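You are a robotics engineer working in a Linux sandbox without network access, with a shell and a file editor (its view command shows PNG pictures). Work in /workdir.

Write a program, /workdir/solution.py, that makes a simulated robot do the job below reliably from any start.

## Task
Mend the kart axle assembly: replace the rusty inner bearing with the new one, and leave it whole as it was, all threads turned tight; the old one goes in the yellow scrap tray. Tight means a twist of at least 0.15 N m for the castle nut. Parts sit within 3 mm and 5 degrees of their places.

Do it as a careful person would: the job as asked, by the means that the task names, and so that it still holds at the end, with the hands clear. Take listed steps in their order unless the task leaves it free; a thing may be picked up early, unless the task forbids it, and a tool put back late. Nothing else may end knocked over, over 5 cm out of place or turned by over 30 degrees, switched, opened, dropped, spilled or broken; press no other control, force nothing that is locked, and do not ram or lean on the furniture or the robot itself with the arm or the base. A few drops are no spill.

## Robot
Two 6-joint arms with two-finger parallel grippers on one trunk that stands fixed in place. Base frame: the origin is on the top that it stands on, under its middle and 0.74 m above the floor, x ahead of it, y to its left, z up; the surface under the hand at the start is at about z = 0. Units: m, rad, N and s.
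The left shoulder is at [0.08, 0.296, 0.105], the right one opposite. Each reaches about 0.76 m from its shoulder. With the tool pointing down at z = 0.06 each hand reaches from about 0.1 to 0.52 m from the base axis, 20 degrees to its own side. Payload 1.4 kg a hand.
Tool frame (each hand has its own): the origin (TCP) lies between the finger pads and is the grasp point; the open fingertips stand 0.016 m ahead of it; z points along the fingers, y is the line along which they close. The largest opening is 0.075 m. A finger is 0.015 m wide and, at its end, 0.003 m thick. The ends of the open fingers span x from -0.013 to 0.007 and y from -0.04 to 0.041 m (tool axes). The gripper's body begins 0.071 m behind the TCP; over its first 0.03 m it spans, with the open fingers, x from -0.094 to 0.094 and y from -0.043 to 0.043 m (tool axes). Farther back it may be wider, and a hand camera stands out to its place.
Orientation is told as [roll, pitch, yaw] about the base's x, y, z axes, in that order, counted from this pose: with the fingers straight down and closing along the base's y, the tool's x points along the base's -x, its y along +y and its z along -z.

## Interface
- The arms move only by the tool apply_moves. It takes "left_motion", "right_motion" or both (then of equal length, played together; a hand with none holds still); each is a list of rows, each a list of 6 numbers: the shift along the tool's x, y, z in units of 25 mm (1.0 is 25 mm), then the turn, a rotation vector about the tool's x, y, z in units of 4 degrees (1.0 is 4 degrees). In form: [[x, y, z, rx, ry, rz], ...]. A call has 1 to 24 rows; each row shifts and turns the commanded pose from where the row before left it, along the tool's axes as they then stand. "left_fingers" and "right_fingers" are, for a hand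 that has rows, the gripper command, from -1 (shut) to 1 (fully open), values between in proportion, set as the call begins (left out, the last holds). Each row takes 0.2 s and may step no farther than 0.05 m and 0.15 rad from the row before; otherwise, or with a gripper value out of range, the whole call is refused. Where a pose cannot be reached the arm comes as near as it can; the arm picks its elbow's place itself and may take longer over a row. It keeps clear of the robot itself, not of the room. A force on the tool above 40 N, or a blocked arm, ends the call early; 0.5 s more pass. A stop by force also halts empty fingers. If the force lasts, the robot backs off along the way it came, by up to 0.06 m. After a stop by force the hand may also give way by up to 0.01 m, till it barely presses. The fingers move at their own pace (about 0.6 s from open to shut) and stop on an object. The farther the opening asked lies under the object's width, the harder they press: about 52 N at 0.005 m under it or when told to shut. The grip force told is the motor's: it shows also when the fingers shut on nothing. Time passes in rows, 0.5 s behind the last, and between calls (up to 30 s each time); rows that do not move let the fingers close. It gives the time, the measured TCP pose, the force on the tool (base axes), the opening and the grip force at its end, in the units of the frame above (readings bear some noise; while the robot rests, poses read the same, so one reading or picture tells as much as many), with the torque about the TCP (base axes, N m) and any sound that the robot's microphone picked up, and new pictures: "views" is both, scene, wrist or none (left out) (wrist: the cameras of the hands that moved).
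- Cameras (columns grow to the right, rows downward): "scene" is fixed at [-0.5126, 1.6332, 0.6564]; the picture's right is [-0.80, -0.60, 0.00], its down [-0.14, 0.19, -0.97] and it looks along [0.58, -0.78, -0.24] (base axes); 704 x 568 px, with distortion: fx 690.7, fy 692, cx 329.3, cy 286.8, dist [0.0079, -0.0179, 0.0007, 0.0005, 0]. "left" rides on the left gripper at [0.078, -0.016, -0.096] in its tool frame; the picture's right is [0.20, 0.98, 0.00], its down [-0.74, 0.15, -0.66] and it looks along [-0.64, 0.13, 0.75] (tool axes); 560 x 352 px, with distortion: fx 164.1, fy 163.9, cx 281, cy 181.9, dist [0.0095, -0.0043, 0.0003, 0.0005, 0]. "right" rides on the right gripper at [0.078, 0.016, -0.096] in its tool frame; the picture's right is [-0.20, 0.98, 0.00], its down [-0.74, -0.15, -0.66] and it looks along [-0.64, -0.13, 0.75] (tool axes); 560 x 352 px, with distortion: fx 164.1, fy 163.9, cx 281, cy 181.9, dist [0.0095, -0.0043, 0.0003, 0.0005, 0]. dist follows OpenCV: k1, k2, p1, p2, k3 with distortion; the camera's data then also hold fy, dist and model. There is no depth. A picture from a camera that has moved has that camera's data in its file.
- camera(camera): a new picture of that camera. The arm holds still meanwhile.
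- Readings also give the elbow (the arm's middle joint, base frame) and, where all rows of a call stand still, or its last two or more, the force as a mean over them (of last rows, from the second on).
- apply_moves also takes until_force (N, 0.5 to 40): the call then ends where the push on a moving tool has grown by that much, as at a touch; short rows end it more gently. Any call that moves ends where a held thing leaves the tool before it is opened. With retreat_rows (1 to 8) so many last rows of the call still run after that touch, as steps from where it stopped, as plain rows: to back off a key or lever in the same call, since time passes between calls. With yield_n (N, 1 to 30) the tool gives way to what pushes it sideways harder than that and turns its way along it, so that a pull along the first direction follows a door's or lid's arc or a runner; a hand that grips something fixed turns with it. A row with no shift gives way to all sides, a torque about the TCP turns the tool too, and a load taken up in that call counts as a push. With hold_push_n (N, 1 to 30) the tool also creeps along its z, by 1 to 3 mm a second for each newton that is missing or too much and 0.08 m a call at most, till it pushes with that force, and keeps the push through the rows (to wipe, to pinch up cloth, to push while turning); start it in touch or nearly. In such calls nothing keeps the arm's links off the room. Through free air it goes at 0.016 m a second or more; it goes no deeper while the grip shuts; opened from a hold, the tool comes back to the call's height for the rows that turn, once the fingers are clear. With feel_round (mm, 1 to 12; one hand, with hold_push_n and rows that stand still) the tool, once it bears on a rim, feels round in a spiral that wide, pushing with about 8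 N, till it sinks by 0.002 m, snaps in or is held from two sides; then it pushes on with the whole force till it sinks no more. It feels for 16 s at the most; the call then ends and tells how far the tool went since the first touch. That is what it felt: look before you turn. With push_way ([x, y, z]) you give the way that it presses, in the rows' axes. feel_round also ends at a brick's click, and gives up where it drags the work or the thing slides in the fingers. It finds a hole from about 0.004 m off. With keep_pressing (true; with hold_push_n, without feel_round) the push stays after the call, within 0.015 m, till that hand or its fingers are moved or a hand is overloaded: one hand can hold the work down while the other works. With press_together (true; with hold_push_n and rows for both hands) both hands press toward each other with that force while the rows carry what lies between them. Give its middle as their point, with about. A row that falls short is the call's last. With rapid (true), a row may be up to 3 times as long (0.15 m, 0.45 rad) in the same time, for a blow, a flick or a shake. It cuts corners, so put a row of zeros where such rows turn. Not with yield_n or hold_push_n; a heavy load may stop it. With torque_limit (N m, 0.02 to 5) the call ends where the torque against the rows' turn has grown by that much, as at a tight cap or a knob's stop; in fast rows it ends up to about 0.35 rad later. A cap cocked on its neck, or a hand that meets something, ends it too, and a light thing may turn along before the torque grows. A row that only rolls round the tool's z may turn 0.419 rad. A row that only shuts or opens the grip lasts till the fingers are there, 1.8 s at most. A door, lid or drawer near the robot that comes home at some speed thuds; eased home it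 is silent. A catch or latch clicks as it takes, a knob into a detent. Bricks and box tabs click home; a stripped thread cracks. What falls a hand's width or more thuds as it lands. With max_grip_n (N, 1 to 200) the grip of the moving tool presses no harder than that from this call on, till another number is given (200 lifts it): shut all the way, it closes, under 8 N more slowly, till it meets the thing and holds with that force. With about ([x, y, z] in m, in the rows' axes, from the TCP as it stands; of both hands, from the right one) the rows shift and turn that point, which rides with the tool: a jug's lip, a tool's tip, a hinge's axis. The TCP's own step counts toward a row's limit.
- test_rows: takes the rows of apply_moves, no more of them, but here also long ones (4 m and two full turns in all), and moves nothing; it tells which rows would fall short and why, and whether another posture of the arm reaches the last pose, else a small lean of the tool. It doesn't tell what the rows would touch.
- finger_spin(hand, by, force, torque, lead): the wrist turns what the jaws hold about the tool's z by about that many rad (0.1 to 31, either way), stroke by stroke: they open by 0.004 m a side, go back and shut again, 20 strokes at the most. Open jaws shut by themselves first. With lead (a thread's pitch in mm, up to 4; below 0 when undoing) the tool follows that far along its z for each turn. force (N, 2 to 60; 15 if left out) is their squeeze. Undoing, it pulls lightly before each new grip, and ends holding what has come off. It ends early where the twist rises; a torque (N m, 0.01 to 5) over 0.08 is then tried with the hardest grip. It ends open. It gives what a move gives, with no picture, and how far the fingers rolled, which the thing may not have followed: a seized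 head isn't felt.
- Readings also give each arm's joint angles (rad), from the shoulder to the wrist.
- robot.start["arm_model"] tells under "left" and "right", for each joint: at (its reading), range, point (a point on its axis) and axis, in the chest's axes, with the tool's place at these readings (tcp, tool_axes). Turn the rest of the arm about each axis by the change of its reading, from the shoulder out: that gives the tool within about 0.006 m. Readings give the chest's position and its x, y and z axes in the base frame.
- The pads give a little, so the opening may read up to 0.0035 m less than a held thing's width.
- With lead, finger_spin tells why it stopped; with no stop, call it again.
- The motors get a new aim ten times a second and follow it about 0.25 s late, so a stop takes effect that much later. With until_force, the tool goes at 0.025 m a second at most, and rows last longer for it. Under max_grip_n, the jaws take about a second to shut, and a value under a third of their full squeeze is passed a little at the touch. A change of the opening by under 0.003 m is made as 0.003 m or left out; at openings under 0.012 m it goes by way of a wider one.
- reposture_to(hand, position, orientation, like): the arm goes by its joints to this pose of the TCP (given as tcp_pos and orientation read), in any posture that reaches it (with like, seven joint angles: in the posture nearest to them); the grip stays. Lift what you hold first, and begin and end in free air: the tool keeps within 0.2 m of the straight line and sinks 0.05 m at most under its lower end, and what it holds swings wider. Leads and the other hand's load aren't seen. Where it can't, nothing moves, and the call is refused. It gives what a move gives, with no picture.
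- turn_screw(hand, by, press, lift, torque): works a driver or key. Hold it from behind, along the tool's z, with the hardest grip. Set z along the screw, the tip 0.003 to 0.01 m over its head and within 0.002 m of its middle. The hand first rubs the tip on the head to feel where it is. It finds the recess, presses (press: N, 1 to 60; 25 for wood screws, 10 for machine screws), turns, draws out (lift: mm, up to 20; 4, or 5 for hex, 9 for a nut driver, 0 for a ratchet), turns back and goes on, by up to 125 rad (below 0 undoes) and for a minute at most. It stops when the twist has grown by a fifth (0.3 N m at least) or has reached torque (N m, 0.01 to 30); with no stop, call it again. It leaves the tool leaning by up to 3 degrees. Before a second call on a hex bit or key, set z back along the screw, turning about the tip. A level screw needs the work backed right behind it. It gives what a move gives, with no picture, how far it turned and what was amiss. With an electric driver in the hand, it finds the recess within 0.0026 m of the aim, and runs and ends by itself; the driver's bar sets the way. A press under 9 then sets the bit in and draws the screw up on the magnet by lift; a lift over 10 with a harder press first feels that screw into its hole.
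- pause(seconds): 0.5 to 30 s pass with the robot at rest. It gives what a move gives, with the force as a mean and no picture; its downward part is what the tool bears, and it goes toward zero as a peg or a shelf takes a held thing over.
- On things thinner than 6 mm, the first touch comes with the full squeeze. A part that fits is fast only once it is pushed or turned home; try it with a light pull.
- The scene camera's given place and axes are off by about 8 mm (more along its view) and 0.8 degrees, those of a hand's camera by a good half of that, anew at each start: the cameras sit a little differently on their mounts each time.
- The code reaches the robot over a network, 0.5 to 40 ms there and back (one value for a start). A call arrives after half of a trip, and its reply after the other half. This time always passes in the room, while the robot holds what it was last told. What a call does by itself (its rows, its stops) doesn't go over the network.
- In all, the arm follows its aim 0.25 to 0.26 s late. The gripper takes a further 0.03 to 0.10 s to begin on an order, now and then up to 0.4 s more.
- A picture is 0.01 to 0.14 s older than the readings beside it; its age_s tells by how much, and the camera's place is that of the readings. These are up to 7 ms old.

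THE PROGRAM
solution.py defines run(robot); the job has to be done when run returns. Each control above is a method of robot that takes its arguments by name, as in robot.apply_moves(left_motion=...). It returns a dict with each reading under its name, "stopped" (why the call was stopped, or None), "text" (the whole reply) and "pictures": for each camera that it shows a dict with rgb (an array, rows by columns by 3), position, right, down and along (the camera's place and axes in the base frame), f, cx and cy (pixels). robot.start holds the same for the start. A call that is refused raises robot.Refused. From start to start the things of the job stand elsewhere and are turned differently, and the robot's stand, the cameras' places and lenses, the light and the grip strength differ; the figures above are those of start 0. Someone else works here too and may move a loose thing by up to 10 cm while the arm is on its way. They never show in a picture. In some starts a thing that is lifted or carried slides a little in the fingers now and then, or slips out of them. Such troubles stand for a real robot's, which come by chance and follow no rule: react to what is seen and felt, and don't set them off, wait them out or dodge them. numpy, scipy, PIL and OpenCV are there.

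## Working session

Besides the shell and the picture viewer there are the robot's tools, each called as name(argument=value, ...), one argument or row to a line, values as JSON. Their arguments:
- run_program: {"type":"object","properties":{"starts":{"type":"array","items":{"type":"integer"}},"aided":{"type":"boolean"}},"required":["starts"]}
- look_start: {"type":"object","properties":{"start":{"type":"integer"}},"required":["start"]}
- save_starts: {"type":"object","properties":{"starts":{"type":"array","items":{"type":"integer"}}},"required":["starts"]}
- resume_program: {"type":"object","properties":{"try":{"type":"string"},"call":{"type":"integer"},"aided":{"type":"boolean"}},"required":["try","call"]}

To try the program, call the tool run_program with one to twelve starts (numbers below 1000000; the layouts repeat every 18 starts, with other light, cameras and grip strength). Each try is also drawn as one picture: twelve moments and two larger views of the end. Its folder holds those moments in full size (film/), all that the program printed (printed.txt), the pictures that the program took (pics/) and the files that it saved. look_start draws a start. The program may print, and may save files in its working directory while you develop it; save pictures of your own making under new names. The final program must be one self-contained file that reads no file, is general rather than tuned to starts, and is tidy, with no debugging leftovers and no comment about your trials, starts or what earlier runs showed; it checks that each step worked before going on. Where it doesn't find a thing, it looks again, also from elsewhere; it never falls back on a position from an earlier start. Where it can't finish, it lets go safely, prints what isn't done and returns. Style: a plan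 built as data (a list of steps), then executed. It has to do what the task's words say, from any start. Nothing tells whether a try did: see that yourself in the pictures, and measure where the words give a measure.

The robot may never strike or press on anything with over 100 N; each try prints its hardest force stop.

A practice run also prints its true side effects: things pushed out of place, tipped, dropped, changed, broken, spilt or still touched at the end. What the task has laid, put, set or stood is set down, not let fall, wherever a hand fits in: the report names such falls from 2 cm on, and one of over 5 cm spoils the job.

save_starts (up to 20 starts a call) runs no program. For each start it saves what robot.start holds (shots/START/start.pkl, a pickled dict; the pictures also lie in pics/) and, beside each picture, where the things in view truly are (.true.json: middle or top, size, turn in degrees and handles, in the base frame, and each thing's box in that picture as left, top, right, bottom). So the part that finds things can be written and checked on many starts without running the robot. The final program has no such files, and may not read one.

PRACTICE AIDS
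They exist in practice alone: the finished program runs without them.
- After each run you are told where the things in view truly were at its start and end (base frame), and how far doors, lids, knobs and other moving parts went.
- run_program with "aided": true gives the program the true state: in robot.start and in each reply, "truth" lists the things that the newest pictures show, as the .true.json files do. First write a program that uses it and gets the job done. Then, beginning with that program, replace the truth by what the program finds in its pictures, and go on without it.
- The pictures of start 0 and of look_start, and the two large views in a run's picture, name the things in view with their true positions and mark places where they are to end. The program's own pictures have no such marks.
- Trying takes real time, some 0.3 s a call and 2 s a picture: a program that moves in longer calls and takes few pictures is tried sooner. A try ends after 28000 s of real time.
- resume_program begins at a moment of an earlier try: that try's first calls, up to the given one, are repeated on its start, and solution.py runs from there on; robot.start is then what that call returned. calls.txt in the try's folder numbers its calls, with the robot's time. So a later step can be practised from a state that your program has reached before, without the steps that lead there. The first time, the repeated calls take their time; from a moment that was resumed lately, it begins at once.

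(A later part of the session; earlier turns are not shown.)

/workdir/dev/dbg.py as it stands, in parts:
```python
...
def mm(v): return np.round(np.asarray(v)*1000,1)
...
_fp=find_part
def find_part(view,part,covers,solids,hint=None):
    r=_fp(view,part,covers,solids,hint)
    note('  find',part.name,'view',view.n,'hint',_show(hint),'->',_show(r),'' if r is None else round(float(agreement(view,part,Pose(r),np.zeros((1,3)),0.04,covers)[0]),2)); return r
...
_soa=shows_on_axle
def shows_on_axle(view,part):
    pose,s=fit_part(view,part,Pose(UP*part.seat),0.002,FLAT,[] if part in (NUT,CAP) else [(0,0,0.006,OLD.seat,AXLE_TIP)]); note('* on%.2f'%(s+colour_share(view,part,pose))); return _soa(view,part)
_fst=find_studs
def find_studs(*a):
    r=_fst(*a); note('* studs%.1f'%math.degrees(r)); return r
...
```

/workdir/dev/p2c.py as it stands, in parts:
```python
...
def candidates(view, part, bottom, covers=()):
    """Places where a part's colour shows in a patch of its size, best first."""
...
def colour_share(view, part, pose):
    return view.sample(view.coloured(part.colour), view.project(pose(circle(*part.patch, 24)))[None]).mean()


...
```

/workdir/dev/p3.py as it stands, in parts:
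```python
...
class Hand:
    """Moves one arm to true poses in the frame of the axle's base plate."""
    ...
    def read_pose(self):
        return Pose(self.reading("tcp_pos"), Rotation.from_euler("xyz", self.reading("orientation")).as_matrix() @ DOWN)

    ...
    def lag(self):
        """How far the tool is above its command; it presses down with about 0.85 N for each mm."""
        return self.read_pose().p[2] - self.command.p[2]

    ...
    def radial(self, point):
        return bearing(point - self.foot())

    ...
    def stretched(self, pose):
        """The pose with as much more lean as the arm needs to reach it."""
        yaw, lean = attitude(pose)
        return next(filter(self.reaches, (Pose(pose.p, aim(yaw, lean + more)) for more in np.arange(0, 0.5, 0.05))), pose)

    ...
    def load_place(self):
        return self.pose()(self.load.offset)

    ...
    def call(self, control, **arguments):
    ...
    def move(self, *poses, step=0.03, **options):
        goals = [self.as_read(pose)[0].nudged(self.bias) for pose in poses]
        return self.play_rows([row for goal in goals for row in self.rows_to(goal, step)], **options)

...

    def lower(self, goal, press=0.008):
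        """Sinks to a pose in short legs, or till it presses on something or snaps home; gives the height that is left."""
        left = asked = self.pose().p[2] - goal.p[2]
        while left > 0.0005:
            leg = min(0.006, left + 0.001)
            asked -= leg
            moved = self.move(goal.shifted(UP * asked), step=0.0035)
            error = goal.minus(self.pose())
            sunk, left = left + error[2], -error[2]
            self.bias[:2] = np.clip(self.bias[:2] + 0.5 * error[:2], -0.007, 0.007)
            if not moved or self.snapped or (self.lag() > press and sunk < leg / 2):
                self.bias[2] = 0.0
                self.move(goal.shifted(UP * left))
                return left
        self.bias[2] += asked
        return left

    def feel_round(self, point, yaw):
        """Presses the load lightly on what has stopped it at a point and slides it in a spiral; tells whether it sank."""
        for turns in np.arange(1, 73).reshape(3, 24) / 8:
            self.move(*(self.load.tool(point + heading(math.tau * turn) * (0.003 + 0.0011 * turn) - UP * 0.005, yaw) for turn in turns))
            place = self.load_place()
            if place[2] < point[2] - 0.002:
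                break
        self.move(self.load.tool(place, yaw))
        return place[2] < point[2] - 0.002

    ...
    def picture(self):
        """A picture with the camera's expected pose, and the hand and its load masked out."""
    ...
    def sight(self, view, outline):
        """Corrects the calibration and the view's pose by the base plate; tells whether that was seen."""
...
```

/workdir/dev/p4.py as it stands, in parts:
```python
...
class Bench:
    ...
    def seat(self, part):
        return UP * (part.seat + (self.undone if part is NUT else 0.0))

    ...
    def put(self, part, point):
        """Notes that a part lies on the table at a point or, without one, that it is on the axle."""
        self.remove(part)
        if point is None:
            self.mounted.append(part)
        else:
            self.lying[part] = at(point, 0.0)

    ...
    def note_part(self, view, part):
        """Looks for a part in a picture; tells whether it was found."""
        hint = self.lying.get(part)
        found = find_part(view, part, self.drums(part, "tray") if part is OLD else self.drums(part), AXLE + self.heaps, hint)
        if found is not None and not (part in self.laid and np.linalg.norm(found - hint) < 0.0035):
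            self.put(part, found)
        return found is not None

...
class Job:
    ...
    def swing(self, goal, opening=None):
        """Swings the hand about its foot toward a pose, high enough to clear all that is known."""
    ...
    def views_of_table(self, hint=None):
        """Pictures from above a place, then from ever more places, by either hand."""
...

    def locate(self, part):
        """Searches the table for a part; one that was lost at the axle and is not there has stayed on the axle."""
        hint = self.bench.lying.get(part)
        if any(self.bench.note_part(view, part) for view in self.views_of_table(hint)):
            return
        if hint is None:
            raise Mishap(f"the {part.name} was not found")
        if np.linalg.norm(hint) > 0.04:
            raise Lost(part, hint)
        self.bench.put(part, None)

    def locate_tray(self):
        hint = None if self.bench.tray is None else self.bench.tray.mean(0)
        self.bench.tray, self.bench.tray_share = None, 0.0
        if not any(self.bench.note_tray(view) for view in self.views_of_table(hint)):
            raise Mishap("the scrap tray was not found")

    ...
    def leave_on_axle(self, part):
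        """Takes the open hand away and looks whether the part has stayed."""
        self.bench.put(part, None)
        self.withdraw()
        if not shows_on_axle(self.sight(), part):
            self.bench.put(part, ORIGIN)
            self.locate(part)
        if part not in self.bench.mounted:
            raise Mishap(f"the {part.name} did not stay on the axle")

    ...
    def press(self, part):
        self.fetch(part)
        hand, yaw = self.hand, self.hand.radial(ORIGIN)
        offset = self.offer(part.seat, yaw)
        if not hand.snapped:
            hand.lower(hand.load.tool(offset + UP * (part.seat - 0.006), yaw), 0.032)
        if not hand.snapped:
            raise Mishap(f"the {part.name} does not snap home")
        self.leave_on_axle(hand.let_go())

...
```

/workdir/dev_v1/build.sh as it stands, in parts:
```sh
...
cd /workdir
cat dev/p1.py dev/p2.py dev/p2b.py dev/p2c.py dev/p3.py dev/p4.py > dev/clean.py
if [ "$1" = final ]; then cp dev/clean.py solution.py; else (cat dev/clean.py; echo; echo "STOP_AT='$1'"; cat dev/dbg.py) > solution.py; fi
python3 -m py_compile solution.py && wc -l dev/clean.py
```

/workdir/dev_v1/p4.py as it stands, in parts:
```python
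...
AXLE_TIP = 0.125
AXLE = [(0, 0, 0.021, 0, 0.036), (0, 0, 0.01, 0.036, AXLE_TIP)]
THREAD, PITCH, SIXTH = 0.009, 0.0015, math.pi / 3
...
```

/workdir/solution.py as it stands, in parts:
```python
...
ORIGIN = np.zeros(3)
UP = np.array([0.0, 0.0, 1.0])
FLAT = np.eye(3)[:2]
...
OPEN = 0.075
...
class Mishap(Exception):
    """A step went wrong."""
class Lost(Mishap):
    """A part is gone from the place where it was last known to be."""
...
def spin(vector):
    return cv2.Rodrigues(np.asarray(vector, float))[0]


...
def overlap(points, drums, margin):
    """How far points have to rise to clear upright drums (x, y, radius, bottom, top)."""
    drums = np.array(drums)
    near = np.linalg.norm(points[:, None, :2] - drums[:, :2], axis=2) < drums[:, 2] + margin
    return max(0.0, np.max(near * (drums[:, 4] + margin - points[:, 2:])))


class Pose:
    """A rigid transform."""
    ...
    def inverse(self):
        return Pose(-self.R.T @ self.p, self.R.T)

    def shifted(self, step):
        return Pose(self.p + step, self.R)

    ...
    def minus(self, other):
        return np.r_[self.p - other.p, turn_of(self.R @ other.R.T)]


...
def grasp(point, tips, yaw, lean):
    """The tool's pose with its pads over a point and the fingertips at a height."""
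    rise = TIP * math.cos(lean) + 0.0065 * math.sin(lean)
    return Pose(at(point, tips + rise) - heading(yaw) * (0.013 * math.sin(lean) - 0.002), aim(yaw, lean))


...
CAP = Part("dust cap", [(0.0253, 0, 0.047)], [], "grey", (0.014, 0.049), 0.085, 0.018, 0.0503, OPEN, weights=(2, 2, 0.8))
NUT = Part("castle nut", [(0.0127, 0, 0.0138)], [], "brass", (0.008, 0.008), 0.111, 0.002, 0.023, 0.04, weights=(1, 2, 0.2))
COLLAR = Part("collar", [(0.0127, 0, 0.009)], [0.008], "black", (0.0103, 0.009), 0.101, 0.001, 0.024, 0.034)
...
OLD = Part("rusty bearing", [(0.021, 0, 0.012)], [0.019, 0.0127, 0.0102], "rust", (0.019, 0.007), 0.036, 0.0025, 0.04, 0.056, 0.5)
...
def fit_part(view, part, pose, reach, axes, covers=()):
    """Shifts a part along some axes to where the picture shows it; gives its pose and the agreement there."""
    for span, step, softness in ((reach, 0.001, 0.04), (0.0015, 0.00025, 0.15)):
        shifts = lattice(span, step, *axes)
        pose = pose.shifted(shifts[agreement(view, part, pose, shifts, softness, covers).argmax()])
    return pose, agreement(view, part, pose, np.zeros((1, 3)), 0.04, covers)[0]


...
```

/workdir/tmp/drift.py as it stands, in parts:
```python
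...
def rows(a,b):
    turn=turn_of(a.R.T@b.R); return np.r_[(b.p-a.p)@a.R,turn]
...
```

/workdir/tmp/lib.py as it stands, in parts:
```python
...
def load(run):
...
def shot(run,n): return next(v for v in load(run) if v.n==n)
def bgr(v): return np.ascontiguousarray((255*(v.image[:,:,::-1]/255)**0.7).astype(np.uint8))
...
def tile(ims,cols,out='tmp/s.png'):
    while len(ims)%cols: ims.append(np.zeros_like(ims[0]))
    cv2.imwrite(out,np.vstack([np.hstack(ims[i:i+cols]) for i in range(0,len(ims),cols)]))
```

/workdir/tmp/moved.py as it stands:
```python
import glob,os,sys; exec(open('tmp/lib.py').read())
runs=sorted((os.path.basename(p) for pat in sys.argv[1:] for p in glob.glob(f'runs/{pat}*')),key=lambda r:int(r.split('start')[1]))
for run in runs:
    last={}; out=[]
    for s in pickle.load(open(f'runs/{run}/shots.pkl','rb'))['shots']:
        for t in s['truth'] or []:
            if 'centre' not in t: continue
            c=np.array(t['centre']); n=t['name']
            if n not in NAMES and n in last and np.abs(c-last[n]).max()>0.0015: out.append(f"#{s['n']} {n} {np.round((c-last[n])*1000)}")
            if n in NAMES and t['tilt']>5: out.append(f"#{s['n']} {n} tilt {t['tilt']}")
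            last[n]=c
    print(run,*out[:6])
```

```bash
cd /workdir && for r in runs/019_* runs/022_*; do grep -B1 "heard: snap" $r/trace.txt | grep -v "^#" | sed -E 's/^[0-9]+ . [0-9.]+ at//; s/Tz.*//' | tr -s ' ' | tr '\n' '>' ; echo " ${r:5}"; done | cut -c1-220; grep -h -B1 "heard: pop" runs/022_start2*/trace.txt | cut -c1-200 | head -8; cat tmp/h1.py
```

```text
 [ -1.9 -0.8 119.9] [43.7 18.4] lag [ 1. 0. 11.3] [ 0.5 -0.7 -0.8] F [1.3, 1.4, 9.0] > [ -3. -1.4 118.9] [43.7 18.8] lag [-0.6 0.2 16.5] [ 0.8 -1. -0.7] F [-0.1, 0.5, 13.3] > 019_start0
 [ -2.7 -1.3 117.4] [43.4 19.8] lag [-1.6 -1.3 28. ] [ 1.2 -1.2 -1.1] F [-0.4, 0.0, 16.4] > [ -1.7 -1.5 115.7] [43.4 20.5] lag [-2.3 -0.3 32.5] [ 1.6 -1.7 -0.9] F [-2.1, -1.6, 17.8] > 019_start10
 019_start12
 [ -1.6 -1.5 118.5] [53.7 19.3] lag [-1.3 -1.4 16.8] [ 0.5 -0.5 -0.8] F [-0.2, 2.1, 10.9] > [ -1.6 -1.5 117.1] [53.7 20. ] lag [-1.5 -1.3 21.4] [ 1.3 -0.8 -0.8] F [0.2, 0.0, 13.6] > 019_start13
 [ -0.6 1.7 117.5] [-53.7 17.5] lag [-0.3 2.9 11.3] [ 0.3 -0.3 -0.8] F [1.2, -2.3, 8.5] > [ -1.3 1.9 116.4] [-53.7 17.7] lag [-1. 3.5 16.2] [ 0.1 -0.4 -0.8] F [0.7, -1.3, 11.0] > 019_start15
 019_start16
 [ -1.6 1.5 119.2] [-42.1 19.2] lag [-2.9 1. 11.3] [-0.3 -0.6 -0.6] F [-0.1, 0.9, 6.7] > [ -1.3 1.9 117.8] [-42.1 19.4] lag [-2.2 2.7 16.1] [-0.5 -0.8 -0.4] F [1.3, -1.0, 11.1] > 019_start17
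 [ -1. -0.9 120.1] [67.2 18. ] lag [-0.2 -0.3 11.5] [ 0.3 -0.1 -0.9] F [0.4, -0.4, 9.7] > [ -1.2 -1.6 118.9] [67.1 18.8] lag [-0.9 -0.8 16.4] [ 1.1 -0.5 -0.9] F [1.2, 0.4, 13.6] > 019_start3
 [ -2.8 1.3 117.7] [-46.3 18.6] lag [-0.4 -0.1 16.7] [-0.8 -0.6 -0.6] F [2.4, -1.8, 9.8] > [ -3.4 2.1 116.7] [-46.3 19. ] lag [-1.6 -0.1 21.5] [-1. -0.9 -0.6] F [0.4, -1.4, 12.0] > 019_start5
 [ -2.4 -1.4 119.9] [34.2 17.7] lag [-0.9 -0.1 11. ] [ 0. -0.8 -1. ] F [3.4, 2.5, 8.5] > [ -2.1 -1.2 118.9] [34.2 17.9] lag [-0.1 -1. 15.9] [ 0.1 -0.9 -1.2] F [1.7, 1.7, 11.6] > 019_start7
 [ -1.7 -2.7 117.8] [47.9 20.4] lag [-2.2 -0.4 28.4] [ 1.6 -1.3 -1. ] F [0.4, 0.9, 14.7] > [ -1.5 -1.8 116.1] [48. 21.1] lag [-1.4 -0.6 32.7] [ 2.3 -1.6 -1. ] F [-2.6, -1.4, 14.3] > 019_start8
 [ -1. 2.2 116.4] [-62. 18.4] lag [-1. -0. 11.1] [-0.3 -0.1 -0.7] F [0.1, -2.4, 8.7] > [ -1.1 2.5 115.5] [-62. 19.] lag [-0.8 0.7 16.3] [-0.8 -0.4 -0.6] F [0.6, -0.7, 11.9] > 019_start9
 022_start11
 [ -2.2 2.5 115.2] [-60.9 18.4] lag [-0.5 0. 16.6] [-0.8 -0.4 -1.1] F [-0.3, -1.5, 12.3] > [ -2.1 2.4 114.2] [-61. 19.] lag [-0.6 -0.1 21.6] [-1.5 -0.6 -1.2] F [-1.5, -0.8, 14.3] > 022_start12
 [ -2.6 -1.4 120.2] [35.6 19.2] lag [-2.8 -2.1 16.9] [ 0.7 -0.6 -1. ] F [-1.9, -2.3, 11.2] > [ -2.1 -1.4 119.1] [35.6 19.7] lag [-2.8 -2.3 21.9] [ 0.9 -1.1 -1.1] F [-1.1, -0.4, 14.4] > 022_start14
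 022_start16
 [ -1.1 -1.1 119.4] [52. 20.5] lag [-1.5 -0.1 28.7] [ 1.7 -1.3 -1.4] F [-2.3, -1.9, 18.0] > [ -1.3 -0.5 118.4] [52. 21.3] lag [-1.3 -0.1 33.9] [ 2.4 -1.8 -1.5] F [-2.7, -1.8, 20.5] > 022_start19
 [ -1.8 1.4 117.5] [-45.9 21.1] lag [-1.7 -1.8 28.5] [-1.8 -1.5 -0.6] F [-0.3, -1.2, 13.2] > [ -1.3 0.2 115.4] [-46. 21.9] lag [-1.4 -2.9 32.4] [-2.4 -2. -0.8] F [-2.1, 0.8, 14.3] > 022_start2
 [ -0.3 -2. 116.4] [66.9 19. ] lag [ 2.6 -1.6 17. ] [ 1.4 -0.9 -1.1] F [-0.2, -0.6, 14.5] > [ -0.3 -1.8 115.5] [67.1 19.5] lag [ 2.8 -1.7 22. ] [ 1.9 -1.3 -0.9] F [0.7, -0.9, 16.8] > 022_start21
 [ 0.7 -0.8 117.7] [-45.6 20.1] lag [-1.9 1.4 27.9] [-1.4 -1.3 -0.8] F [0.7, -0.3, 16.0] > [ 0.6 -1.3 116.3] [-45.7 20.6] lag [-1.7 1.7 32. ] [-1.8 -1.7 -0.8] F [-0.7, 0.6, 15.8] > 022_start23
 [ -2. -2.7 119.5] [47.9 24.1] lag [ 0.6 -2.8 11.1] [ 0. -0.3 -0.9] F [0.8, -0.1, 6.5] > [ -3.1 -3.5 118.4] [47.9 24.1] lag [-0.4 -3.9 15.9] [ 0. -0.3 -0.9] F [1.3, 0.6, 10.3] > 022_start26
 [ -1.1 1.1 120.2] [-62.2 20.3] lag [ 1.3 -3. 23.1] [-2.2 -1.3 -0.8] F [0.9, 0.0, 14.5] > [ -1. 0.7 119. ] [-62.4 21.1] lag [ 2. -3.3 28.1] [-2.9 -1.8 -0.8] F [0.8, 0.8, 16.4] > 022_start27
 [ -1.2 -1.2 121.9] [48.8 18.4] lag [ 0.6 0. 11.1] [ 0.8 -0.5 -1.1] F [0.4, 2.0, 10.2] > [ -1.4 -1.1 120.6] [48.8 19. ] lag [ 0.2 0.5 16. ] [ 1.2 -0.7 -1. ] F [-0.6, -0.7, 13.6] > 022_start34
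 [ -2. 1.1 119.1] [-41.5 18.1] lag [-4.4 1.4 11.5] [-0.1 -0.2 -0.8] F [-0.3, -1.8, 8.2] > [ -2.4 1.4 118. ] [-41.6 18.2] lag [-5.4 2. 16.5] [-0.2 -0.3 -0.8] F [1.0, -1.5, 11.1] > 022_start35
47 l 57.1 at [ -2.5   1.3 121. ] [-46.4  17.2] lag [-1.   0.7 -3.7] [0.4 0.7 0.1] F [-0.3, 0.5, -0.1] Tz 0.02 w 49.6 rows 1 
48 l 59.4 at [ -3.8   1.6 182.8] [-46.5  17.9] lag [-1.3  0.8 -0.1] [-0.2  0.1  0.1] F [-5.3, 4.9, -5.4] Tz -0.02 w 49.6 rows 9 heard: pop
--
47 r 58.7 at [  0.1  -2.4 119.4] [66.7 17.1] lag [-0.5 -0.4 -1.8] [-0.6 -0.2 -0. ] F [1.1, 1.9, 0.7] Tz 0.0 w 50.8 rows 1 
48 r 61.0 at [ -1.4  -2.9 178.8] [66.9 17.5] lag [-1.  -1.1 -2.5] [-0.2 -0.3 -0.1] F [-0.8, -2.1, -3.8] Tz -0.06 w 50.8 rows 9 heard: pop
--
42 l 53.2 at [ -1.8   2.1 119.6] [-46.2  16.7] lag [ 0.3  0.9 -1.6] [ 0.2  0.4 -0.1] F [1.8, -2.0, 1.6] Tz 0.0 w 49.6 rows 1 
43 l 55.5 at [ -3.6   3.3 181. ] [-46.2  16.9] lag [-1.   1.6 -0.7] [-0.2 -0.1 -0.1] F [-3.0, 4.9, -5.3] Tz -0.04 w 49.6 rows 9 heard: pop
import glob,os; exec(open('tmp/lib.py').read())
runs=sorted((os.path.basename(p) for p in glob.glob('runs/019_*')),key=lambda r:int(r.split('start')[1]))
first=True
for part in (NUT,COLLAR,OUTER,HUB,SPACER,NEW,CAP):
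  print(part.name)
  for run in runs:
    out=[]
    for v in load(run):
        if v.tag.endswith('held') and v.rec['held']==part.name:
            T=truths(v)
            if part not in T: out.append('unseen'); continue
            tool=Pose(*v.rec['tool']); p,t=T[part]
            if first: print(t); first=False
            c=np.array(t['centre'])-v.H; est=tool(v.rec['offset'])+UP*part.height/2
            yaw=attitude(tool)[0]; e=(c-est)*1000
            out.append(f'({e@heading(yaw):+.1f},{e@heading(yaw+math.pi/2):+.1f},{e[2]:+.1f}|{t.get("tilt")})')
    print(' ',run[9:],*out,end=';')
  print()
```

```bash
cd /workdir && python3 tmp/moved.py 022; python3 tmp/summ.py 022_start12 022_start34 022_start26 | grep -E "^---|scrap|mount new|find_" | cut -c1-300; grep -h REACH -c /dev/null; grep -h "reach" runs/022_*/trace.txt | cut -c1-260
```

```text
022_start2
022_start11
022_start12 #308 yellow scrap tray [1. 3. 0.]
022_start14
022_start16
022_start19
022_start21
022_start23
022_start26
022_start27
022_start34
022_start35
--- 022_start12
find_assembly          #4     38s s0.98 s1.0 s1.0 s0.95 s0.8 s0.9 s0.99 studs44.5
find_supplies          #32     0s tray0.72 arr[107.7 220.8 tray0.17 arr[123.3 192.2 tray0.91 arr[107.3 221. tray0.0 None tray0.96 arr[109.5 219.5 tray0.97 arr[107.4 221.5 tray0.21 arr[116.8 186.1 f(134,97)0.86
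scrap rusty bearing    #281   35s s1.0 L-0.7 tray0.93 arr[106.3 218.3 L12.8 f(+8.7,+1.9)0.93
mount new bearing      #308   44s f(+0.0,-1.0)0.84 L9.2 L7.6 s1.0 on1.44
--- 022_start34
find_assembly          #4     37s s1.0 s0.99 s0.99 s0.98 s0.8 s0.99 s0.96 studs45.0
find_supplies          #32     0s tray0.73 arr[109.2 223.9 tray0.69 arr[109.3 224. tray0.1 arr[ 83.6 tray0.95 arr[106.8 222.2 tray0.0 None tray0.15 arr[ 94.2 tray0.65 arr[108.9 223.3 f- f- f(-129,-26)0.95
scrap rusty bearing    #263   34s s1.0 L-1.5 tray0.75 arr[103.7 215.8 L5.4 f(-0.1,+0.7)0.85
mount new bearing      #292   85s s1.0 s0.94 s0.97 s1.0 s0.9 s1.0 s0.95 f(-1.0,-2.3)0.85 L8.3 L6.7 s0.98 on1.43
--- 022_start26
find_assembly          #4     37s s0.96 s0.94 s0.94 s0.97 s0.77 s0.91 s0.91 studs46.0
find_supplies          #32     0s tray0.61 arr[106.4 221.4 tray0.9 arr[108.6 222.3 tray0.38 arr[ 79.2 tray0.91 arr[106.4 222.5 tray0.0 None tray0.0 None tray0.57 arr[107.1 219.2 f(76,-105)0.86
scrap rusty bearing    #294   72s s0.99 s1.0 s0.97 s1.0 s0.95 s0.98 s1.0 s0.98 L-0.4 tray0.91 arr[103.4 221.1 L8.9 f(+4.2,+0.2)0.92
mount new bearing      #346   60s f(-0.5,+2.5)0.9 L6.6 L5.8 s1.0 on1.51
0
329 r 473.6 at [ 0.3 -0.7 55.5] [66.6 32.3] lag [9.3 9.2 1.7] [ 2.4 -1.9 -0.6] F [2.0, -0.2, -0.6] Tz -0.02 w 56.2 rows 1 right hand out of reach, approached as far as the arm can: row 1 (row 1: the arm can't take that pose from this posture; short by 0.0 m an
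```

```bash
cd /workdir && sed -n '/===== scrap/,/===== mount new/p' runs/022_start12/trace.txt | tail -24 | cut -c1-175; grep -B7 -A5 "^329 " runs/022_start21/trace.txt | cut -c1-330; cat > tmp/v.py <<'EOF'
import sys; exec(open('tmp/lib.py').read())
ims=[]
for a in sys.argv[1:]:
    run,n=a.split(':'); v=shot(run,int(n)); im=bgr(v); cv2.putText(im,a+' '+v.tag[-30:],(3,14),0,0.45,(0,255,255),1); ims.append(im)
tile(ims,2)
EOF
python3 tmp/v.py 022_start12:296 022_start12:308 2>&1 | tail -1; grep picture runs/022_start12/trace.txt | awk '$1>290 && $1<320' | tr '\n' ' '
```

```text
290 l 426.6 at [-1.6  3.9 53.6] [-60.3  28.6] lag [ 0.3 -3.3 -0.2] [-0.1 -0.2 -0.3] F [0.5, -2.8, 0.8] Tz 0.02 w 56.2 rows 1 
291 l 427.3 at [-2.3  5.7 53.2] [-60.3  28.2] lag [-0.  -1.4 -2.2] [ 0.3 -0.1 -0.2] F [-0.1, -2.0, -1.3] Tz -0.01 w 56.2 rows 1 
292 l 428.1 at [-2.2  6.4 53.3] [-60.2  28. ] lag [-0.1  1.  -4. ] [ 0.6  0.5 -0.1] F [-0.7, -0.4, -2.5] Tz 0.07 w 56.2 rows 1 
293 l 429.5 at [-3.2  6.2 53.3] [-60.1  28. ] lag [-2.   0.3 -4. ] [ 0.4  0.8 -0.2] F [0.7, -0.9, 0.2] Tz -0.04 w 41.0 rows 1 
294 l 433.3 at [ -5.6   8.4 161.5] [-60.4  27.8] lag [-1.2  1.2 -2.8] [ 0.2  0.4 -0.1] F [-1.2, 2.9, -4.9] Tz 0.02 w 41.0 rows 16 
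295 l 437.9 at [ 50.  230.8 103.5] [-10.1  27.2] lag [-1.3 -0.4 -0.7] [ 0.4  0.8 -0.3] F [1.2, -1.6, 1.3] Tz -0.03 w 41.0 rows 18 
296 l picture
#   tray view 296 0.93 arr[106.3 218.3   0. ]
# > set_down [106.3 218.3   4. ] -0.1839
297 l 439.9 at [ 99.6 221.8  63.3] [-10.1  27.6] lag [-0.   1.   2.4] [0.  0.4 0.1] F [0.2, 0.1, 1.0] Tz -0.02 w 41.0 rows 6 
298 l 440.8 at [ 98.3 222.1  45.5] [-10.4  27.5] lag [-1.1  2.6  1.6] [0.1 0.5 0.2] F [-1.9, 1.7, 0.1] Tz -0.01 w 41.0 rows 2 
299 l 441.6 at [ 99.5 220.7  44. ] [-10.5  27.9] lag [-0.8  3.1  1.8] [0.2 0.5 0.2] F [0.5, -0.4, 2.5] Tz 0.0 w 41.0 rows 1 
300 l 442.5 at [ 98.9 220.1  38.9] [-10.6  27.9] lag [-1.4  2.4  2. ] [0.2 0.6 0. ] F [-1.1, 2.2, 1.2] Tz -0.05 w 41.0 rows 2 
301 l 443.5 at [100.9 217.7  32.7] [-10.9  27.9] lag [0.3 0.3 1.8] [ 0.1  0.5 -0.2] F [0.0, 0.3, 1.1] Tz -0.04 w 41.0 rows 2 
302 l 444.4 at [ 99.3 218.   27. ] [-11.   27.9] lag [-0.3  0.9  2.2] [ 0.1  0.6 -0. ] F [0.1, 0.5, 1.5] Tz 0.04 w 41.0 rows 2 
303 l 445.4 at [104.2 218.2  24.6] [-10.6  29.1] lag [ 4.4 -0.9  5.7] [-0.  -0.7  0.1] F [1.8, 0.4, 4.5] Tz -0.05 w 41.0 rows 2 
304 l 446.3 at [106.4 218.3  24.1] [-10.5  30.2] lag [ 9.1 -1.5 11.4] [-0.1 -1.8  0.2] F [0.6, -0.8, 8.7] Tz 0.04 w 41.0 rows 2 
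305 l 447.1 at [ 99.5 219.2  24.8] [-10.5  29. ] lag [ 5.4 -1.6  0.8] [ 0.1 -0.6  0.1] F [4.7, -0.3, -0.5] Tz -0.07 w 41.0 rows 1 
#   = lower P[ 99.4 219.6  11.3][-10.5  28. ] -> 0.0128
306 l 448.9 at [ 99.8 218.6  24.8] [-10.7  29.1] lag [ 5.8 -1.9  0.8] [-0.1 -0.7  0. ] F [-0.1, 0.1, 0.0] Tz 0.01 w 56.2 rows 1 
307 l 450.2 at [ 94.2 220.1  71.2] [-10.6  28.7] lag [-0.3  0.6 -3.1] [0.1 0.8 0.2] F [-0.3, -0.1, -1.8] Tz 0.02 w 56.2 rows 4 
308 l picture
#   find rusty bearing view 308 hint [106.6 217.9   0. ] -> [115.3 219.8   0. ] 0.93
# ===== mount new bearing
323 r 467.4 at [ 0.2 -1.  70.6] [66.7 30.8] lag [4.8 5.7 4.2] [ 1.2 -0.9 -0.2] F [2.8, 3.1, 1.4] Tz 0.05 w 40.0 rows 2 
324 r 468.3 at [ 0.  -0.9 65.3] [66.6 31.3] lag [5.5 7.  4.9] [ 1.6 -1.2 -0.3] F [3.3, 2.9, 0.0] Tz 0.05 w 40.0 rows 2 
325 r 469.2 at [ 0.2 -1.  60.3] [66.7 31.7] lag [6.5 8.1 6. ] [ 2.  -1.3 -0.2] F [1.7, 2.8, 0.7] Tz -0.01 w 40.0 rows 2 
326 r 470.2 at [-0.1 -0.8 55.1] [66.6 32.1] lag [7.  9.4 6.9] [ 2.3 -1.6 -0.3] F [4.0, 3.2, 1.3] Tz 0.03 w 40.0 rows 2 
327 r 471.1 at [-0.3 -0.7 54.5] [66.5 32.2] lag [ 7.5  9.6 12.4] [ 2.4 -1.8 -0.4] F [2.7, 1.8, 6.2] Tz 0.05 w 40.0 rows 2 
328 r 471.8 at [-0.5 -0.7 55.1] [66.6 32.2] lag [8.  9.4 1.3] [ 2.4 -1.8 -0.4] F [3.1, 2.4, -3.5] Tz 0.04 w 40.0 rows 1 
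#   = lower P[-1.4 -3.4 48. ][66.8 28.5] -> 0.0065
329 r 473.6 at [ 0.3 -0.7 55.5] [66.6 32.3] lag [9.3 9.2 1.7] [ 2.4 -1.9 -0.6] F [2.0, -0.2, -0.6] Tz -0.02 w 56.2 rows 1 right hand out of reach, approached as far as the arm can: row 1 (row 1: the arm can't take that pose from this posture; short by 0.0 m and 0.052 rad)
# > leave_on_axle new bearing
330 r 475.7 at [-15.  -19.  160.1] [66.6 32.8] lag [ -9.7 -10.7  -4.6] [-0.3  0.1  0.2] F [1.7, -2.5, -3.4] Tz 0.04 w 56.2 rows 8 
331 r picture
#   stand share 1.0
# * on1.48
296 l picture 308 l picture 310 l picture 
```

```bash
cd /workdir && cat > tmp/ed.py <<'EOF'
def sub(path, pairs):
    s=open(path).read()
    for a,b in pairs:
        assert s.count(a)==1,(path,a,s.count(a))
        s=s.replace(a,b)
    open(path,'w').write(s)
def between(path,a,b):
    s=open(path).read(); i=s.index(a); j=s.index(b,i) if b else len(s); return s[i:j]
EOF
python3 - <<'EOF'
exec(open('tmp/ed.py').read())
sub('dev/p2c.py',[(between('dev/p2c.py','def find_part','def find_studs'),'''def find_part(view, part, covers, heaps, hint=None):
    """Where a part stands on the table, clear of the axle and of tall heaps; places near the hint count for more."""
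    best, found = 0.5, None
    for guess in candidates(view, part, 0.0, covers) + ([] if hint is None else [hint]):
        pose, score = fit_part(view, part, Pose(guess), 0.012, FLAT, covers)
        if hint is not None:
            score += 0.1 - np.linalg.norm(pose.p - hint)
        clear = np.linalg.norm(pose.p) > part.radius + 0.018 and overlap(pose.p[None], AXLE + heaps, 0.02) < 0.1
        if score > best and clear and colour_share(view, part, pose) > 0.2:
            best, found = score, pose.p
    return found


def shows_on_axle(view, part, seat):
    shaft = [] if part in (NUT, CAP) else [(0, 0, 0.006, OLD.seat, AXLE_TIP)]
    pose, score = fit_part(view, part, Pose(seat), 0.002, FLAT, shaft)
    return score + colour_share(view, part, pose) > 1.0


''')])
sub('dev/p3.py',[(between('dev/p3.py','    def lower','    def feel_round'),'''    def lower(self, goal, press=0.008):
        """Sinks to a pose in short legs, or till it presses on something or snaps home; gives the height that is left."""
        left = asked = self.pose().p[2] - goal.p[2]
        tilt = self.bias[3:].copy()
        while left > 0.0005:
            leg = min(0.006, left + 0.001)
            asked -= leg
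            moved = self.move(goal.shifted(UP * asked), step=0.0035)
            error = goal.minus(self.pose())
            sunk, left = left + error[2], -error[2]
            self.bias[:2] = np.clip(self.bias[:2] + 0.5 * error[:2], -0.007, 0.007)
            if not moved or self.snapped or (self.lag() > press and sunk < leg / 2):
                self.bias[2:] = 0.0, *tilt
                self.move(goal.shifted(UP * left))
                return left
            if self.lag() > 0.01:
                self.bias[3:] = np.clip(self.bias[3:] + 0.8 * error[3:], -0.12, 0.12)
        self.bias[2] += asked
        return left

''')])
P='dev/p4.py'
sub(P,[("AXLE + self.heaps, hint)","self.heaps, hint)"),
(between(P,'    def locate(self','    def locate_tray'),'''    def locate(self, part):
        """Searches for a part. One that was lost at the axle may be on it, where only the collar is hard to see."""
        hint = self.bench.lying.get(part)
        at_axle = hint is not None and np.linalg.norm(hint) < 0.05
        if at_axle and part is not COLLAR and self.sees_on_axle(part):
            self.bench.put(part, None)
        elif not any(self.bench.note_part(view, part) for view in self.views_of_table(hint)):
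            if not at_axle:
                raise Mishap(f"the {part.name} was not found") if hint is None else Lost(part, hint)
            self.bench.put(part, None)

    def sees_on_axle(self, part):
        self.swing(self.hand.stretched(grasp(ORIGIN, AXLE_TIP + 0.035, self.hand.radial(ORIGIN), 0.3)))
        return shows_on_axle(self.sight(), part, self.bench.seat(part))

'''),
("        if not shows_on_axle(self.sight(), part):","        if not shows_on_axle(self.sight(), part, self.bench.seat(part)):"),
("yaw), 0.032)","yaw), 0.046)"),
])
sub('dev/dbg.py',[("def shows_on_axle(view,part):\n    pose,s=fit_part(view,part,Pose(UP*part.seat)","def shows_on_axle(view,part,seat):\n    pose,s=fit_part(view,part,Pose(seat)"),("return _soa(view,part)","return _soa(view,part,seat)")])
EOF
cat > dev/x3.py <<'EOF'

# forced drops: each listed (part, where) is let go once, after a lift of 30..45 mm, in the middle of the motion
import random
_rng=random.Random(); _pending=set(DROPS); _from={}
_take=Hand.take
def _take2(self,part,point):
    _take(self,part,point); self.drop=None
    key=(part.name,'axle' if np.hypot(*point[:2])<0.01 else 'table')
    if key in _pending and not (part is NUT and key[1]=='axle' and _JOB[0].bench.undone<THREAD-0.002): self.drop=(key,self.read_pose().p[2]+_rng.uniform(*LIFT.get(key,(0.03,0.045))))
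Hand.take=_take2
_pr=Hand.play_rows
def _pr2(self,rows,opening=None,**o):
    if self.load and getattr(self,'drop',None) and opening is None and self.load.part not in _JOB[0].bench.mounted:
        key,z=self.drop; pose=self.command; zs=[]
        for r in rows[::-1]:
            zs.append(pose.p[2]); pose=pose*Pose(np.array(r[:3])*0.025,spin(np.radians(np.array(r[3:])*4))).inverse()
        zs=zs[::-1]; k=next((i for i,a in enumerate(zs) if a>z),None)
        if k is not None:
            _pending.discard(key); self.drop=None; w=self.width; load=self.load
            if k: _pr(self,rows[:k],**o)
            self.call('apply_moves',**{self.side+'_motion':rows[k:k+3],self.side+'_fingers':min(1,2*(w+0.006)/OPEN-1)})
            self.call('apply_moves',**{self.side+'_motion':[[0.0]*6]*4})
            v=self.picture(); t=[t for t in v.truth or [] if t['name'].split()[-1]==load.part.name.split()[-1] or load.part.name.split()[0] in t['name']]
            print('DROP',key,f'#{_N[0]}',mm(self.load_place()),[(x['name'][:12],x['centre'],x.get('tilt')) for x in t if 'centre' in x and 'leaflet' not in x['name'] and load.part.name.split()[0] in x['name']])
            self.command=self.read_pose()
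            return _pr(self,[[0.0]*6],0.0)
    return _pr(self,rows,opening,**o)
Hand.play_rows=_pr2
EOF
dev/build.sh "" && echo "DROPS=[(n,'axle') for n in ('dust cap','castle nut','collar','outer bearing','hub','spacer','rusty bearing')]; LIFT={('castle nut','axle'):(0.02,0.026)}; STOP_AT='mount new'" >> solution.py && cat dev/x3.py >> solution.py && python3 -m py_compile solution.py
```

```text
1645 dev/clean.py
```

run_program(
  starts=[1,9,14,17],
  aided=true,
)

```text
start 1: the program ran to its end; ended at 575 s after 437 calls; force stops 0; side effects: none; picture: runs/023_start1/film.png
truly, at the start (base frame, m): new bearing middle [0.124, -0.026, 0.006], turned 114.0 degrees; kart hub middle [0.265, -0.07, 0.066], turned -90.0 degrees; dust cap middle [0.265, -0.07, 0.11], turned -90.0 degrees; yellow scrap tray top [0.37, 0.15, 0.004], turned -90.0 degrees; yellow scrap tray middle [0.37, 0.15, 0.014], turned -90.0 degrees; new spark plug middle [0.288, 0.565, 0.049], turned 180.0 degrees; reed block middle [0.222, 0.565, 0.027], turned 180.0 degrees; carton leaflet middle [0.49, -0.571, 0.133], turned 0.0 degrees; parts block middle [0.21, 0.565, 0.013], turned 180.0 degrees; motor leaflet middle [0.59, 0.391, 0.133], turned 180.0 degrees; small carburetor middle [0.135, 0.565, 0.064], turned 180.0 degrees; kart axle leaflet middle [0.601, -0.028, 0.133], turned -79.0 degrees; filter dish middle [0.3, 0.665, 0.006], turned 180.0 degrees; pleated filter middle [0.21, 0.665, 0.014], turned 180.0 degrees; filter cover middle [0.12, 0.655, 0.005], turned 180.0 degrees
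truly, at the end (base frame, m): new bearing middle [0.124, -0.026, 0.006], turned 114.0 degrees; bearing spacer tube middle [0.324, -0.173, 0.018], turned -109.0 degrees; kart hub middle [0.224, 0.069, 0.028], turned -72.0 degrees; flanged outer bearing middle [0.143, -0.091, 0.008], turned -67.0 degrees; axle collar middle [0.143, -0.091, 0.021], turned -50.0 degrees; castle nut middle [0.325, 0.067, 0.012], turned 122.0 degrees; dust cap middle [0.264, -0.192, 0.025], turned -115.0 degrees; rusty inner bearing middle [0.368, 0.153, 0.01], turned -83.0 degrees; yellow scrap tray top [0.37, 0.155, 0.004], turned -93.0 degrees; yellow scrap tray middle [0.37, 0.155, 0.014], turned -93.0 degrees; kart axle leaflet middle [0.601, -0.028, 0.133], turned -79.0 degrees; motor leaflet middle [0.59, 0.391, 0.133], turned 180.0 degrees; new spark plug middle [0.288, 0.565, 0.049], turned 180.0 degrees; reed block middle [0.222, 0.565, 0.027], turned 180.0 degrees; small carburetor middle [0.135, 0.565, 0.064], turned 180.0 degrees; parts block middle [0.21, 0.565, 0.013], turned 180.0 degrees
DROP ('dust cap', 'axle') #48 [ -1.4  -0.4 131.8] [('dust cap', [0.264, -0.071, 0.112], 0)]
[61s #50] set_aside dust cap: Lost('the dust cap is lost')
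DROP ('castle nut', 'axle') #179 [  1.7   0.6 149.1] [('castle nut', [0.325, 0.067, 0.012], 90)]
[285s #181] set_aside castle nut: Lost('the castle nut is lost')
DROP ('collar', 'axle') #203 [  2.1   1.9 144.8] [('axle collar', [0.265, -0.07, 0.106], 0)]
[308s #205] set_aside collar: Lost('the collar is lost')
DROP ('outer bearing', 'axle') #266 [  0.9   0.9 147.8] [('flanged oute', [0.265, -0.07, 0.093], 0)]
[400s #268] set_aside outer bearing: Lost('the outer bearing is lost')
DROP ('hub', 'axle') #309 [-0.4 -1.2 88.1] [('kart hub', [0.265, -0.071, 0.066], 0)]
[446s #311] set_aside hub: Lost('the hub is lost')
DROP ('spacer', 'axle') #360 [ -1.4  -0.4 105.4] [('bearing spac', [0.265, -0.07, 0.066], 0)]
[499s #362] set_aside spacer: Lost('the spacer is lost')
DROP ('rusty bearing', 'axle') #404 [-1.6 -2.4 90.9] [('rusty inner ', [0.265, -0.07, 0.042], 0)]
[547s #406] scrap rusty bearing: Lost('the rusty bearing is lost')
end 575s calls 429 cpu 32 [('r', True), ('l', True)]

start 9: the program ran to its end; ended at 631 s after 490 calls; force stops 0; side effects: none; picture: runs/023_start9/film.png
truly, at the start (base frame, m): new bearing middle [0.111, 0.151, 0.006], turned -5.0 degrees; kart hub middle [0.215, 0.03, 0.066], turned -90.0 degrees; dust cap middle [0.215, 0.03, 0.11], turned -90.0 degrees; yellow scrap tray top [0.32, 0.25, 0.004], turned -90.0 degrees; yellow scrap tray middle [0.32, 0.25, 0.014], turned -90.0 degrees; carton leaflet middle [0.44, -0.471, 0.133], turned 0.0 degrees; kart axle leaflet middle [0.535, 0.087, 0.133], turned -103.0 degrees; motor leaflet middle [0.54, 0.491, 0.133], turned 180.0 degrees; new spark plug middle [0.238, 0.665, 0.049], turned 180.0 degrees; reed block middle [0.172, 0.665, 0.027], turned 180.0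 degrees
truly, at the end (base frame, m): new bearing middle [0.111, 0.151, 0.006], turned -5.0 degrees; bearing spacer tube middle [0.114, 0.032, 0.018], turned -119.0 degrees; kart hub middle [0.175, -0.111, 0.028], turned -103.0 degrees; flanged outer bearing middle [0.215, 0.153, 0.008], turned -75.0 degrees; axle collar middle [0.116, 0.091, 0.005], turned -109.0 degrees; castle nut middle [0.374, 0.106, 0.008], turned 21.0 degrees; dust cap middle [0.34, 0.028, 0.025], turned -77.0 degrees; rusty inner bearing middle [0.318, 0.251, 0.01], turned -37.0 degrees; yellow scrap tray top [0.32, 0.25, 0.004], turned -90.0 degrees; yellow scrap tray middle [0.32, 0.25, 0.014], turned -90.0 degrees; kart axle leaflet middle [0.535, 0.087, 0.133], turned -103.0 degrees; motor leaflet middle [0.54, 0.491, 0.133], turned 180.0 degrees; carton leaflet middle [0.44, -0.471, 0.133], turned 0.0 degrees; parts block middle [0.16, 0.665, 0.013], turned 180.0 degrees
DROP ('dust cap', 'axle') #51 [ -0.2   0.3 139.4] [('dust cap', [0.214, 0.031, 0.112], 0)]
[64s #53] set_aside dust cap: Lost('the dust cap is lost')
DROP ('castle nut', 'axle') #186 [  0.9  -0.2 147. ] [('castle nut', [0.374, 0.106, 0.008], 180)]
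[290s #188] set_aside castle nut: Lost('the castle nut is lost')
DROP ('collar', 'axle') #211 [ -0.7   0.3 147.3] [('axle collar', [0.215, 0.03, 0.106], 0)]
[313s #213] set_aside collar: Lost('the collar is lost')
DROP ('outer bearing', 'axle') #315 [ -1.2   0.6 130.6] [('flanged oute', [0.215, 0.03, 0.093], 0)]
[454s #317] set_aside outer bearing: Lost('the outer bearing is lost')
DROP ('hub', 'axle') #359 [-2.1  2.3 84.1] [('kart hub', [0.215, 0.03, 0.066], 0)]
[499s #361] set_aside hub: Lost('the hub is lost')
DROP ('spacer', 'axle') #408 [ -1.6   2.  104.4] [('bearing spac', [0.215, 0.03, 0.066], 0)]
[551s #410] set_aside spacer: Lost('the spacer is lost')
DROP ('rusty bearing', 'axle') #452 [ 0.8  0.2 99.5] [('rusty inner ', [0.215, 0.03, 0.042], 0)]
[598s #454] scrap rusty bearing: Lost('the rusty bearing is lost')
end 631s calls 481 cpu 39 [('l', True), ('r', True)]

start 14: the program ran to its end; ended at 660 s after 502 calls; force stops 0; side effects: none; picture: runs/023_start14/film.png
truly, at the start (base frame, m): new bearing middle [0.353, -0.287, 0.006], turned 77.0 degrees; kart hub middle [0.315, -0.12, 0.066], turned -90.0 degrees; dust cap middle [0.315, -0.12, 0.11], turned -90.0 degrees; yellow scrap tray top [0.42, 0.1, 0.004], turned -90.0 degrees; yellow scrap tray middle [0.42, 0.1, 0.014], turned -90.0 degrees; motor leaflet middle [0.64, 0.341, 0.133], turned 180.0 degrees; new spark plug middle [0.338, 0.515, 0.049], turned 180.0 degrees; kart axle leaflet middle [0.626, -0.046, 0.133], turned -98.0 degrees; reed block middle [0.272, 0.515, 0.027], turned 180.0 degrees; parts block middle [0.26, 0.515, 0.013], turned 180.0 degrees; carton leaflet middle [0.54, -0.621, 0.133], turned 0.0 degrees; small carburetor middle [0.185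, 0.515, 0.064], turned 180.0 degrees; filter dish middle [0.35, 0.615, 0.006], turned 180.0 degrees; pleated filter middle [0.26, 0.615, 0.014], turned 180.0 degrees
truly, at the end (base frame, m): new bearing middle [0.353, -0.287, 0.006], turned 77.0 degrees; bearing spacer tube middle [0.416, -0.122, 0.018], turned -79.0 degrees; kart hub middle [0.435, -0.242, 0.028], turned -118.0 degrees; flanged outer bearing middle [0.294, -0.002, 0.008], turned -74.0 degrees; axle collar middle [0.216, -0.067, 0.005], turned -42.0 degrees; castle nut middle [0.288, -0.245, 0.008], turned -102.0 degrees; dust cap middle [0.193, -0.123, 0.025], turned -71.0 degrees; rusty inner bearing middle [0.423, 0.103, 0.01], turned -78.0 degrees; yellow scrap tray top [0.42, 0.1, 0.004], turned -90.0 degrees; yellow scrap tray middle [0.42, 0.1, 0.014], turned -90.0 degrees; kart axle leaflet middle [0.626, -0.046, 0.133], turned -98.0 degrees; motor leaflet middle [0.64, 0.341, 0.133], turned 180.0 degrees; small carburetor middle [0.185, 0.515, 0.064], turned 180.0 degrees; new spark plug middle [0.338, 0.515, 0.049], turned 180.0 degrees; reed block middle [0.272, 0.515, 0.027], turned 180.0 degrees; parts block middle [0.26, 0.515, 0.013], turned 180.0 degrees
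DROP ('dust cap', 'axle') #47 [ -1.3  -1.  140.4] [('dust cap', [0.314, -0.121, 0.112], 0)]
[60s #49] set_aside dust cap: Lost('the dust cap is lost')
DROP ('castle nut', 'axle') #172 [  0.3  -0.1 147.4] [('castle nut', [0.315, -0.12, 0.127], 0)]
[281s #174] set_aside castle nut: Lost('the castle nut is lost')
DROP ('collar', 'axle') #219 [  1.5   2.8 146.8] [('axle collar', [0.318, -0.117, 0.122], 54)]
[334s #221] set_aside collar: Lost('the collar is lost')
DROP ('outer bearing', 'axle') #319 [ -0.6   1.5 139. ] [('flanged oute', [0.315, -0.12, 0.093], 0)]
[479s #321] set_aside outer bearing: Lost('the outer bearing is lost')
DROP ('hub', 'axle') #364 [-0.3  0.9 81.7] [('kart hub', [0.316, -0.119, 0.066], 0)]
[524s #366] set_aside hub: Lost('the hub is lost')
DROP ('spacer', 'axle') #414 [  0.9   1.2 108.2] [('bearing spac', [0.315, -0.12, 0.066], 0)]
[578s #416] set_aside spacer: Lost('the spacer is lost')
DROP ('rusty bearing', 'axle') #458 [ 0.3  0.5 82.3] [('rusty inner ', [0.315, -0.12, 0.042], 0)]
[624s #460] scrap rusty bearing: Lost('the rusty bearing is lost')
end 660s calls 492 cpu 43 [('r', True), ('l', True)]

start 17: the program ran to its end; ended at 672 s after 522 calls; force stops 0; side effects: none; picture: runs/023_start17/film.png
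truly, at the start (base frame, m): new bearing middle [0.417, -0.163, 0.006], turned -120.0 degrees; kart hub middle [0.315, 0.08, 0.066], turned -90.0 degrees; dust cap middle [0.315, 0.08, 0.11], turned -90.0 degrees; yellow scrap tray top [0.42, 0.3, 0.004], turned -90.0 degrees; yellow scrap tray middle [0.42, 0.3, 0.014], turned -90.0 degrees; carton leaflet middle [0.54, -0.421, 0.133], turned 0.0 degrees; kart axle leaflet middle [0.635, 0.062, 0.133], turned -84.0 degrees; motor leaflet middle [0.64, 0.541, 0.133], turned 180.0 degrees; label feeder middle [0.23, -0.604, 0.038], turned 0.0 degrees; small returns carton back top flap middle [0.615, -0.641, 0.013], turned to 0.0 degrees (shut 90.0, open 0.0); new spark plug middle [0.338, 0.715, 0.049], turned 180.0 degrees; reed block middle [0.272, 0.715, 0.027], turned 180.0 degrees
truly, at the end (base frame, m): new bearing middle [0.417, -0.163, 0.006], turned -120.0 degrees; bearing spacer tube middle [0.414, 0.143, 0.018], turned -72.0 degrees; kart hub middle [0.234, -0.061, 0.028], turned -113.0 degrees; flanged outer bearing middle [0.316, 0.201, 0.008], turned -69.0 degrees; axle collar middle [0.214, 0.02, 0.005], turned -112.0 degrees; castle nut middle [0.499, 0.202, 0.008], turned 9.0 degrees; dust cap middle [0.193, 0.082, 0.025], turned -107.0 degrees; rusty inner bearing middle [0.42, 0.301, 0.01], turned -46.0 degrees; yellow scrap tray top [0.42, 0.3, 0.004], turned -90.0 degrees; yellow scrap tray middle [0.42, 0.3, 0.014], turned -90.0 degrees; kart axle leaflet middle [0.636, 0.062, 0.133], turned -84.0 degrees; motor leaflet middle [0.64, 0.541, 0.133], turned 180.0 degrees; carton leaflet middle [0.54, -0.421, 0.133], turned 0.0 degrees; label feeder middle [0.23, -0.604, 0.038], turned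 0.0 degrees; parts block middle [0.26, 0.715, 0.013], turned 180.0 degrees
truly, parts that move: small returns carton back top flap turns from 90 (shut) to 0 (open) degrees: 0 at the start, 0 to 0 on the way, 0 at the end
DROP ('dust cap', 'axle') #52 [  0.5  -1.5 133.9] [('dust cap', [0.314, 0.081, 0.112], 0)]
[65s #54] set_aside dust cap: Lost('the dust cap is lost')
DROP ('castle nut', 'axle') #198 [  0.6   0.7 145.8] [('castle nut', [0.499, 0.202, 0.008], 0)]
[308s #200] set_aside castle nut: Lost('the castle nut is lost')
DROP ('collar', 'axle') #222 [  0.7   0.6 147.7] [('axle collar', [0.315, 0.08, 0.106], 0)]
[330s #224] set_aside collar: Lost('the collar is lost')
DROP ('outer bearing', 'axle') #328 [  1.1  -0.2 133.1] [('flanged oute', [0.315, 0.08, 0.093], 0)]
[478s #330] set_aside outer bearing: Lost('the outer bearing is lost')
DROP ('hub', 'axle') #373 [ 0.7 -1.3 82.5] [('kart hub', [0.316, 0.079, 0.066], 0)]
[525s #375] set_aside hub: Lost('the hub is lost')
DROP ('spacer', 'axle') #426 [-2.3  0.4 97.2] [('bearing spac', [0.315, 0.08, 0.066], 0)]
[580s #428] set_aside spacer: Lost('the spacer is lost')
DROP ('rusty bearing', 'axle') #480 [-1.3  1.2 84.9] [('rusty inner ', [0.315, 0.08, 0.042], 0)]
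[636s #482] scrap rusty bearing: Lost('the rusty bearing is lost')
end 672s calls 513 cpu 39 [('l', True), ('r', True)]
```

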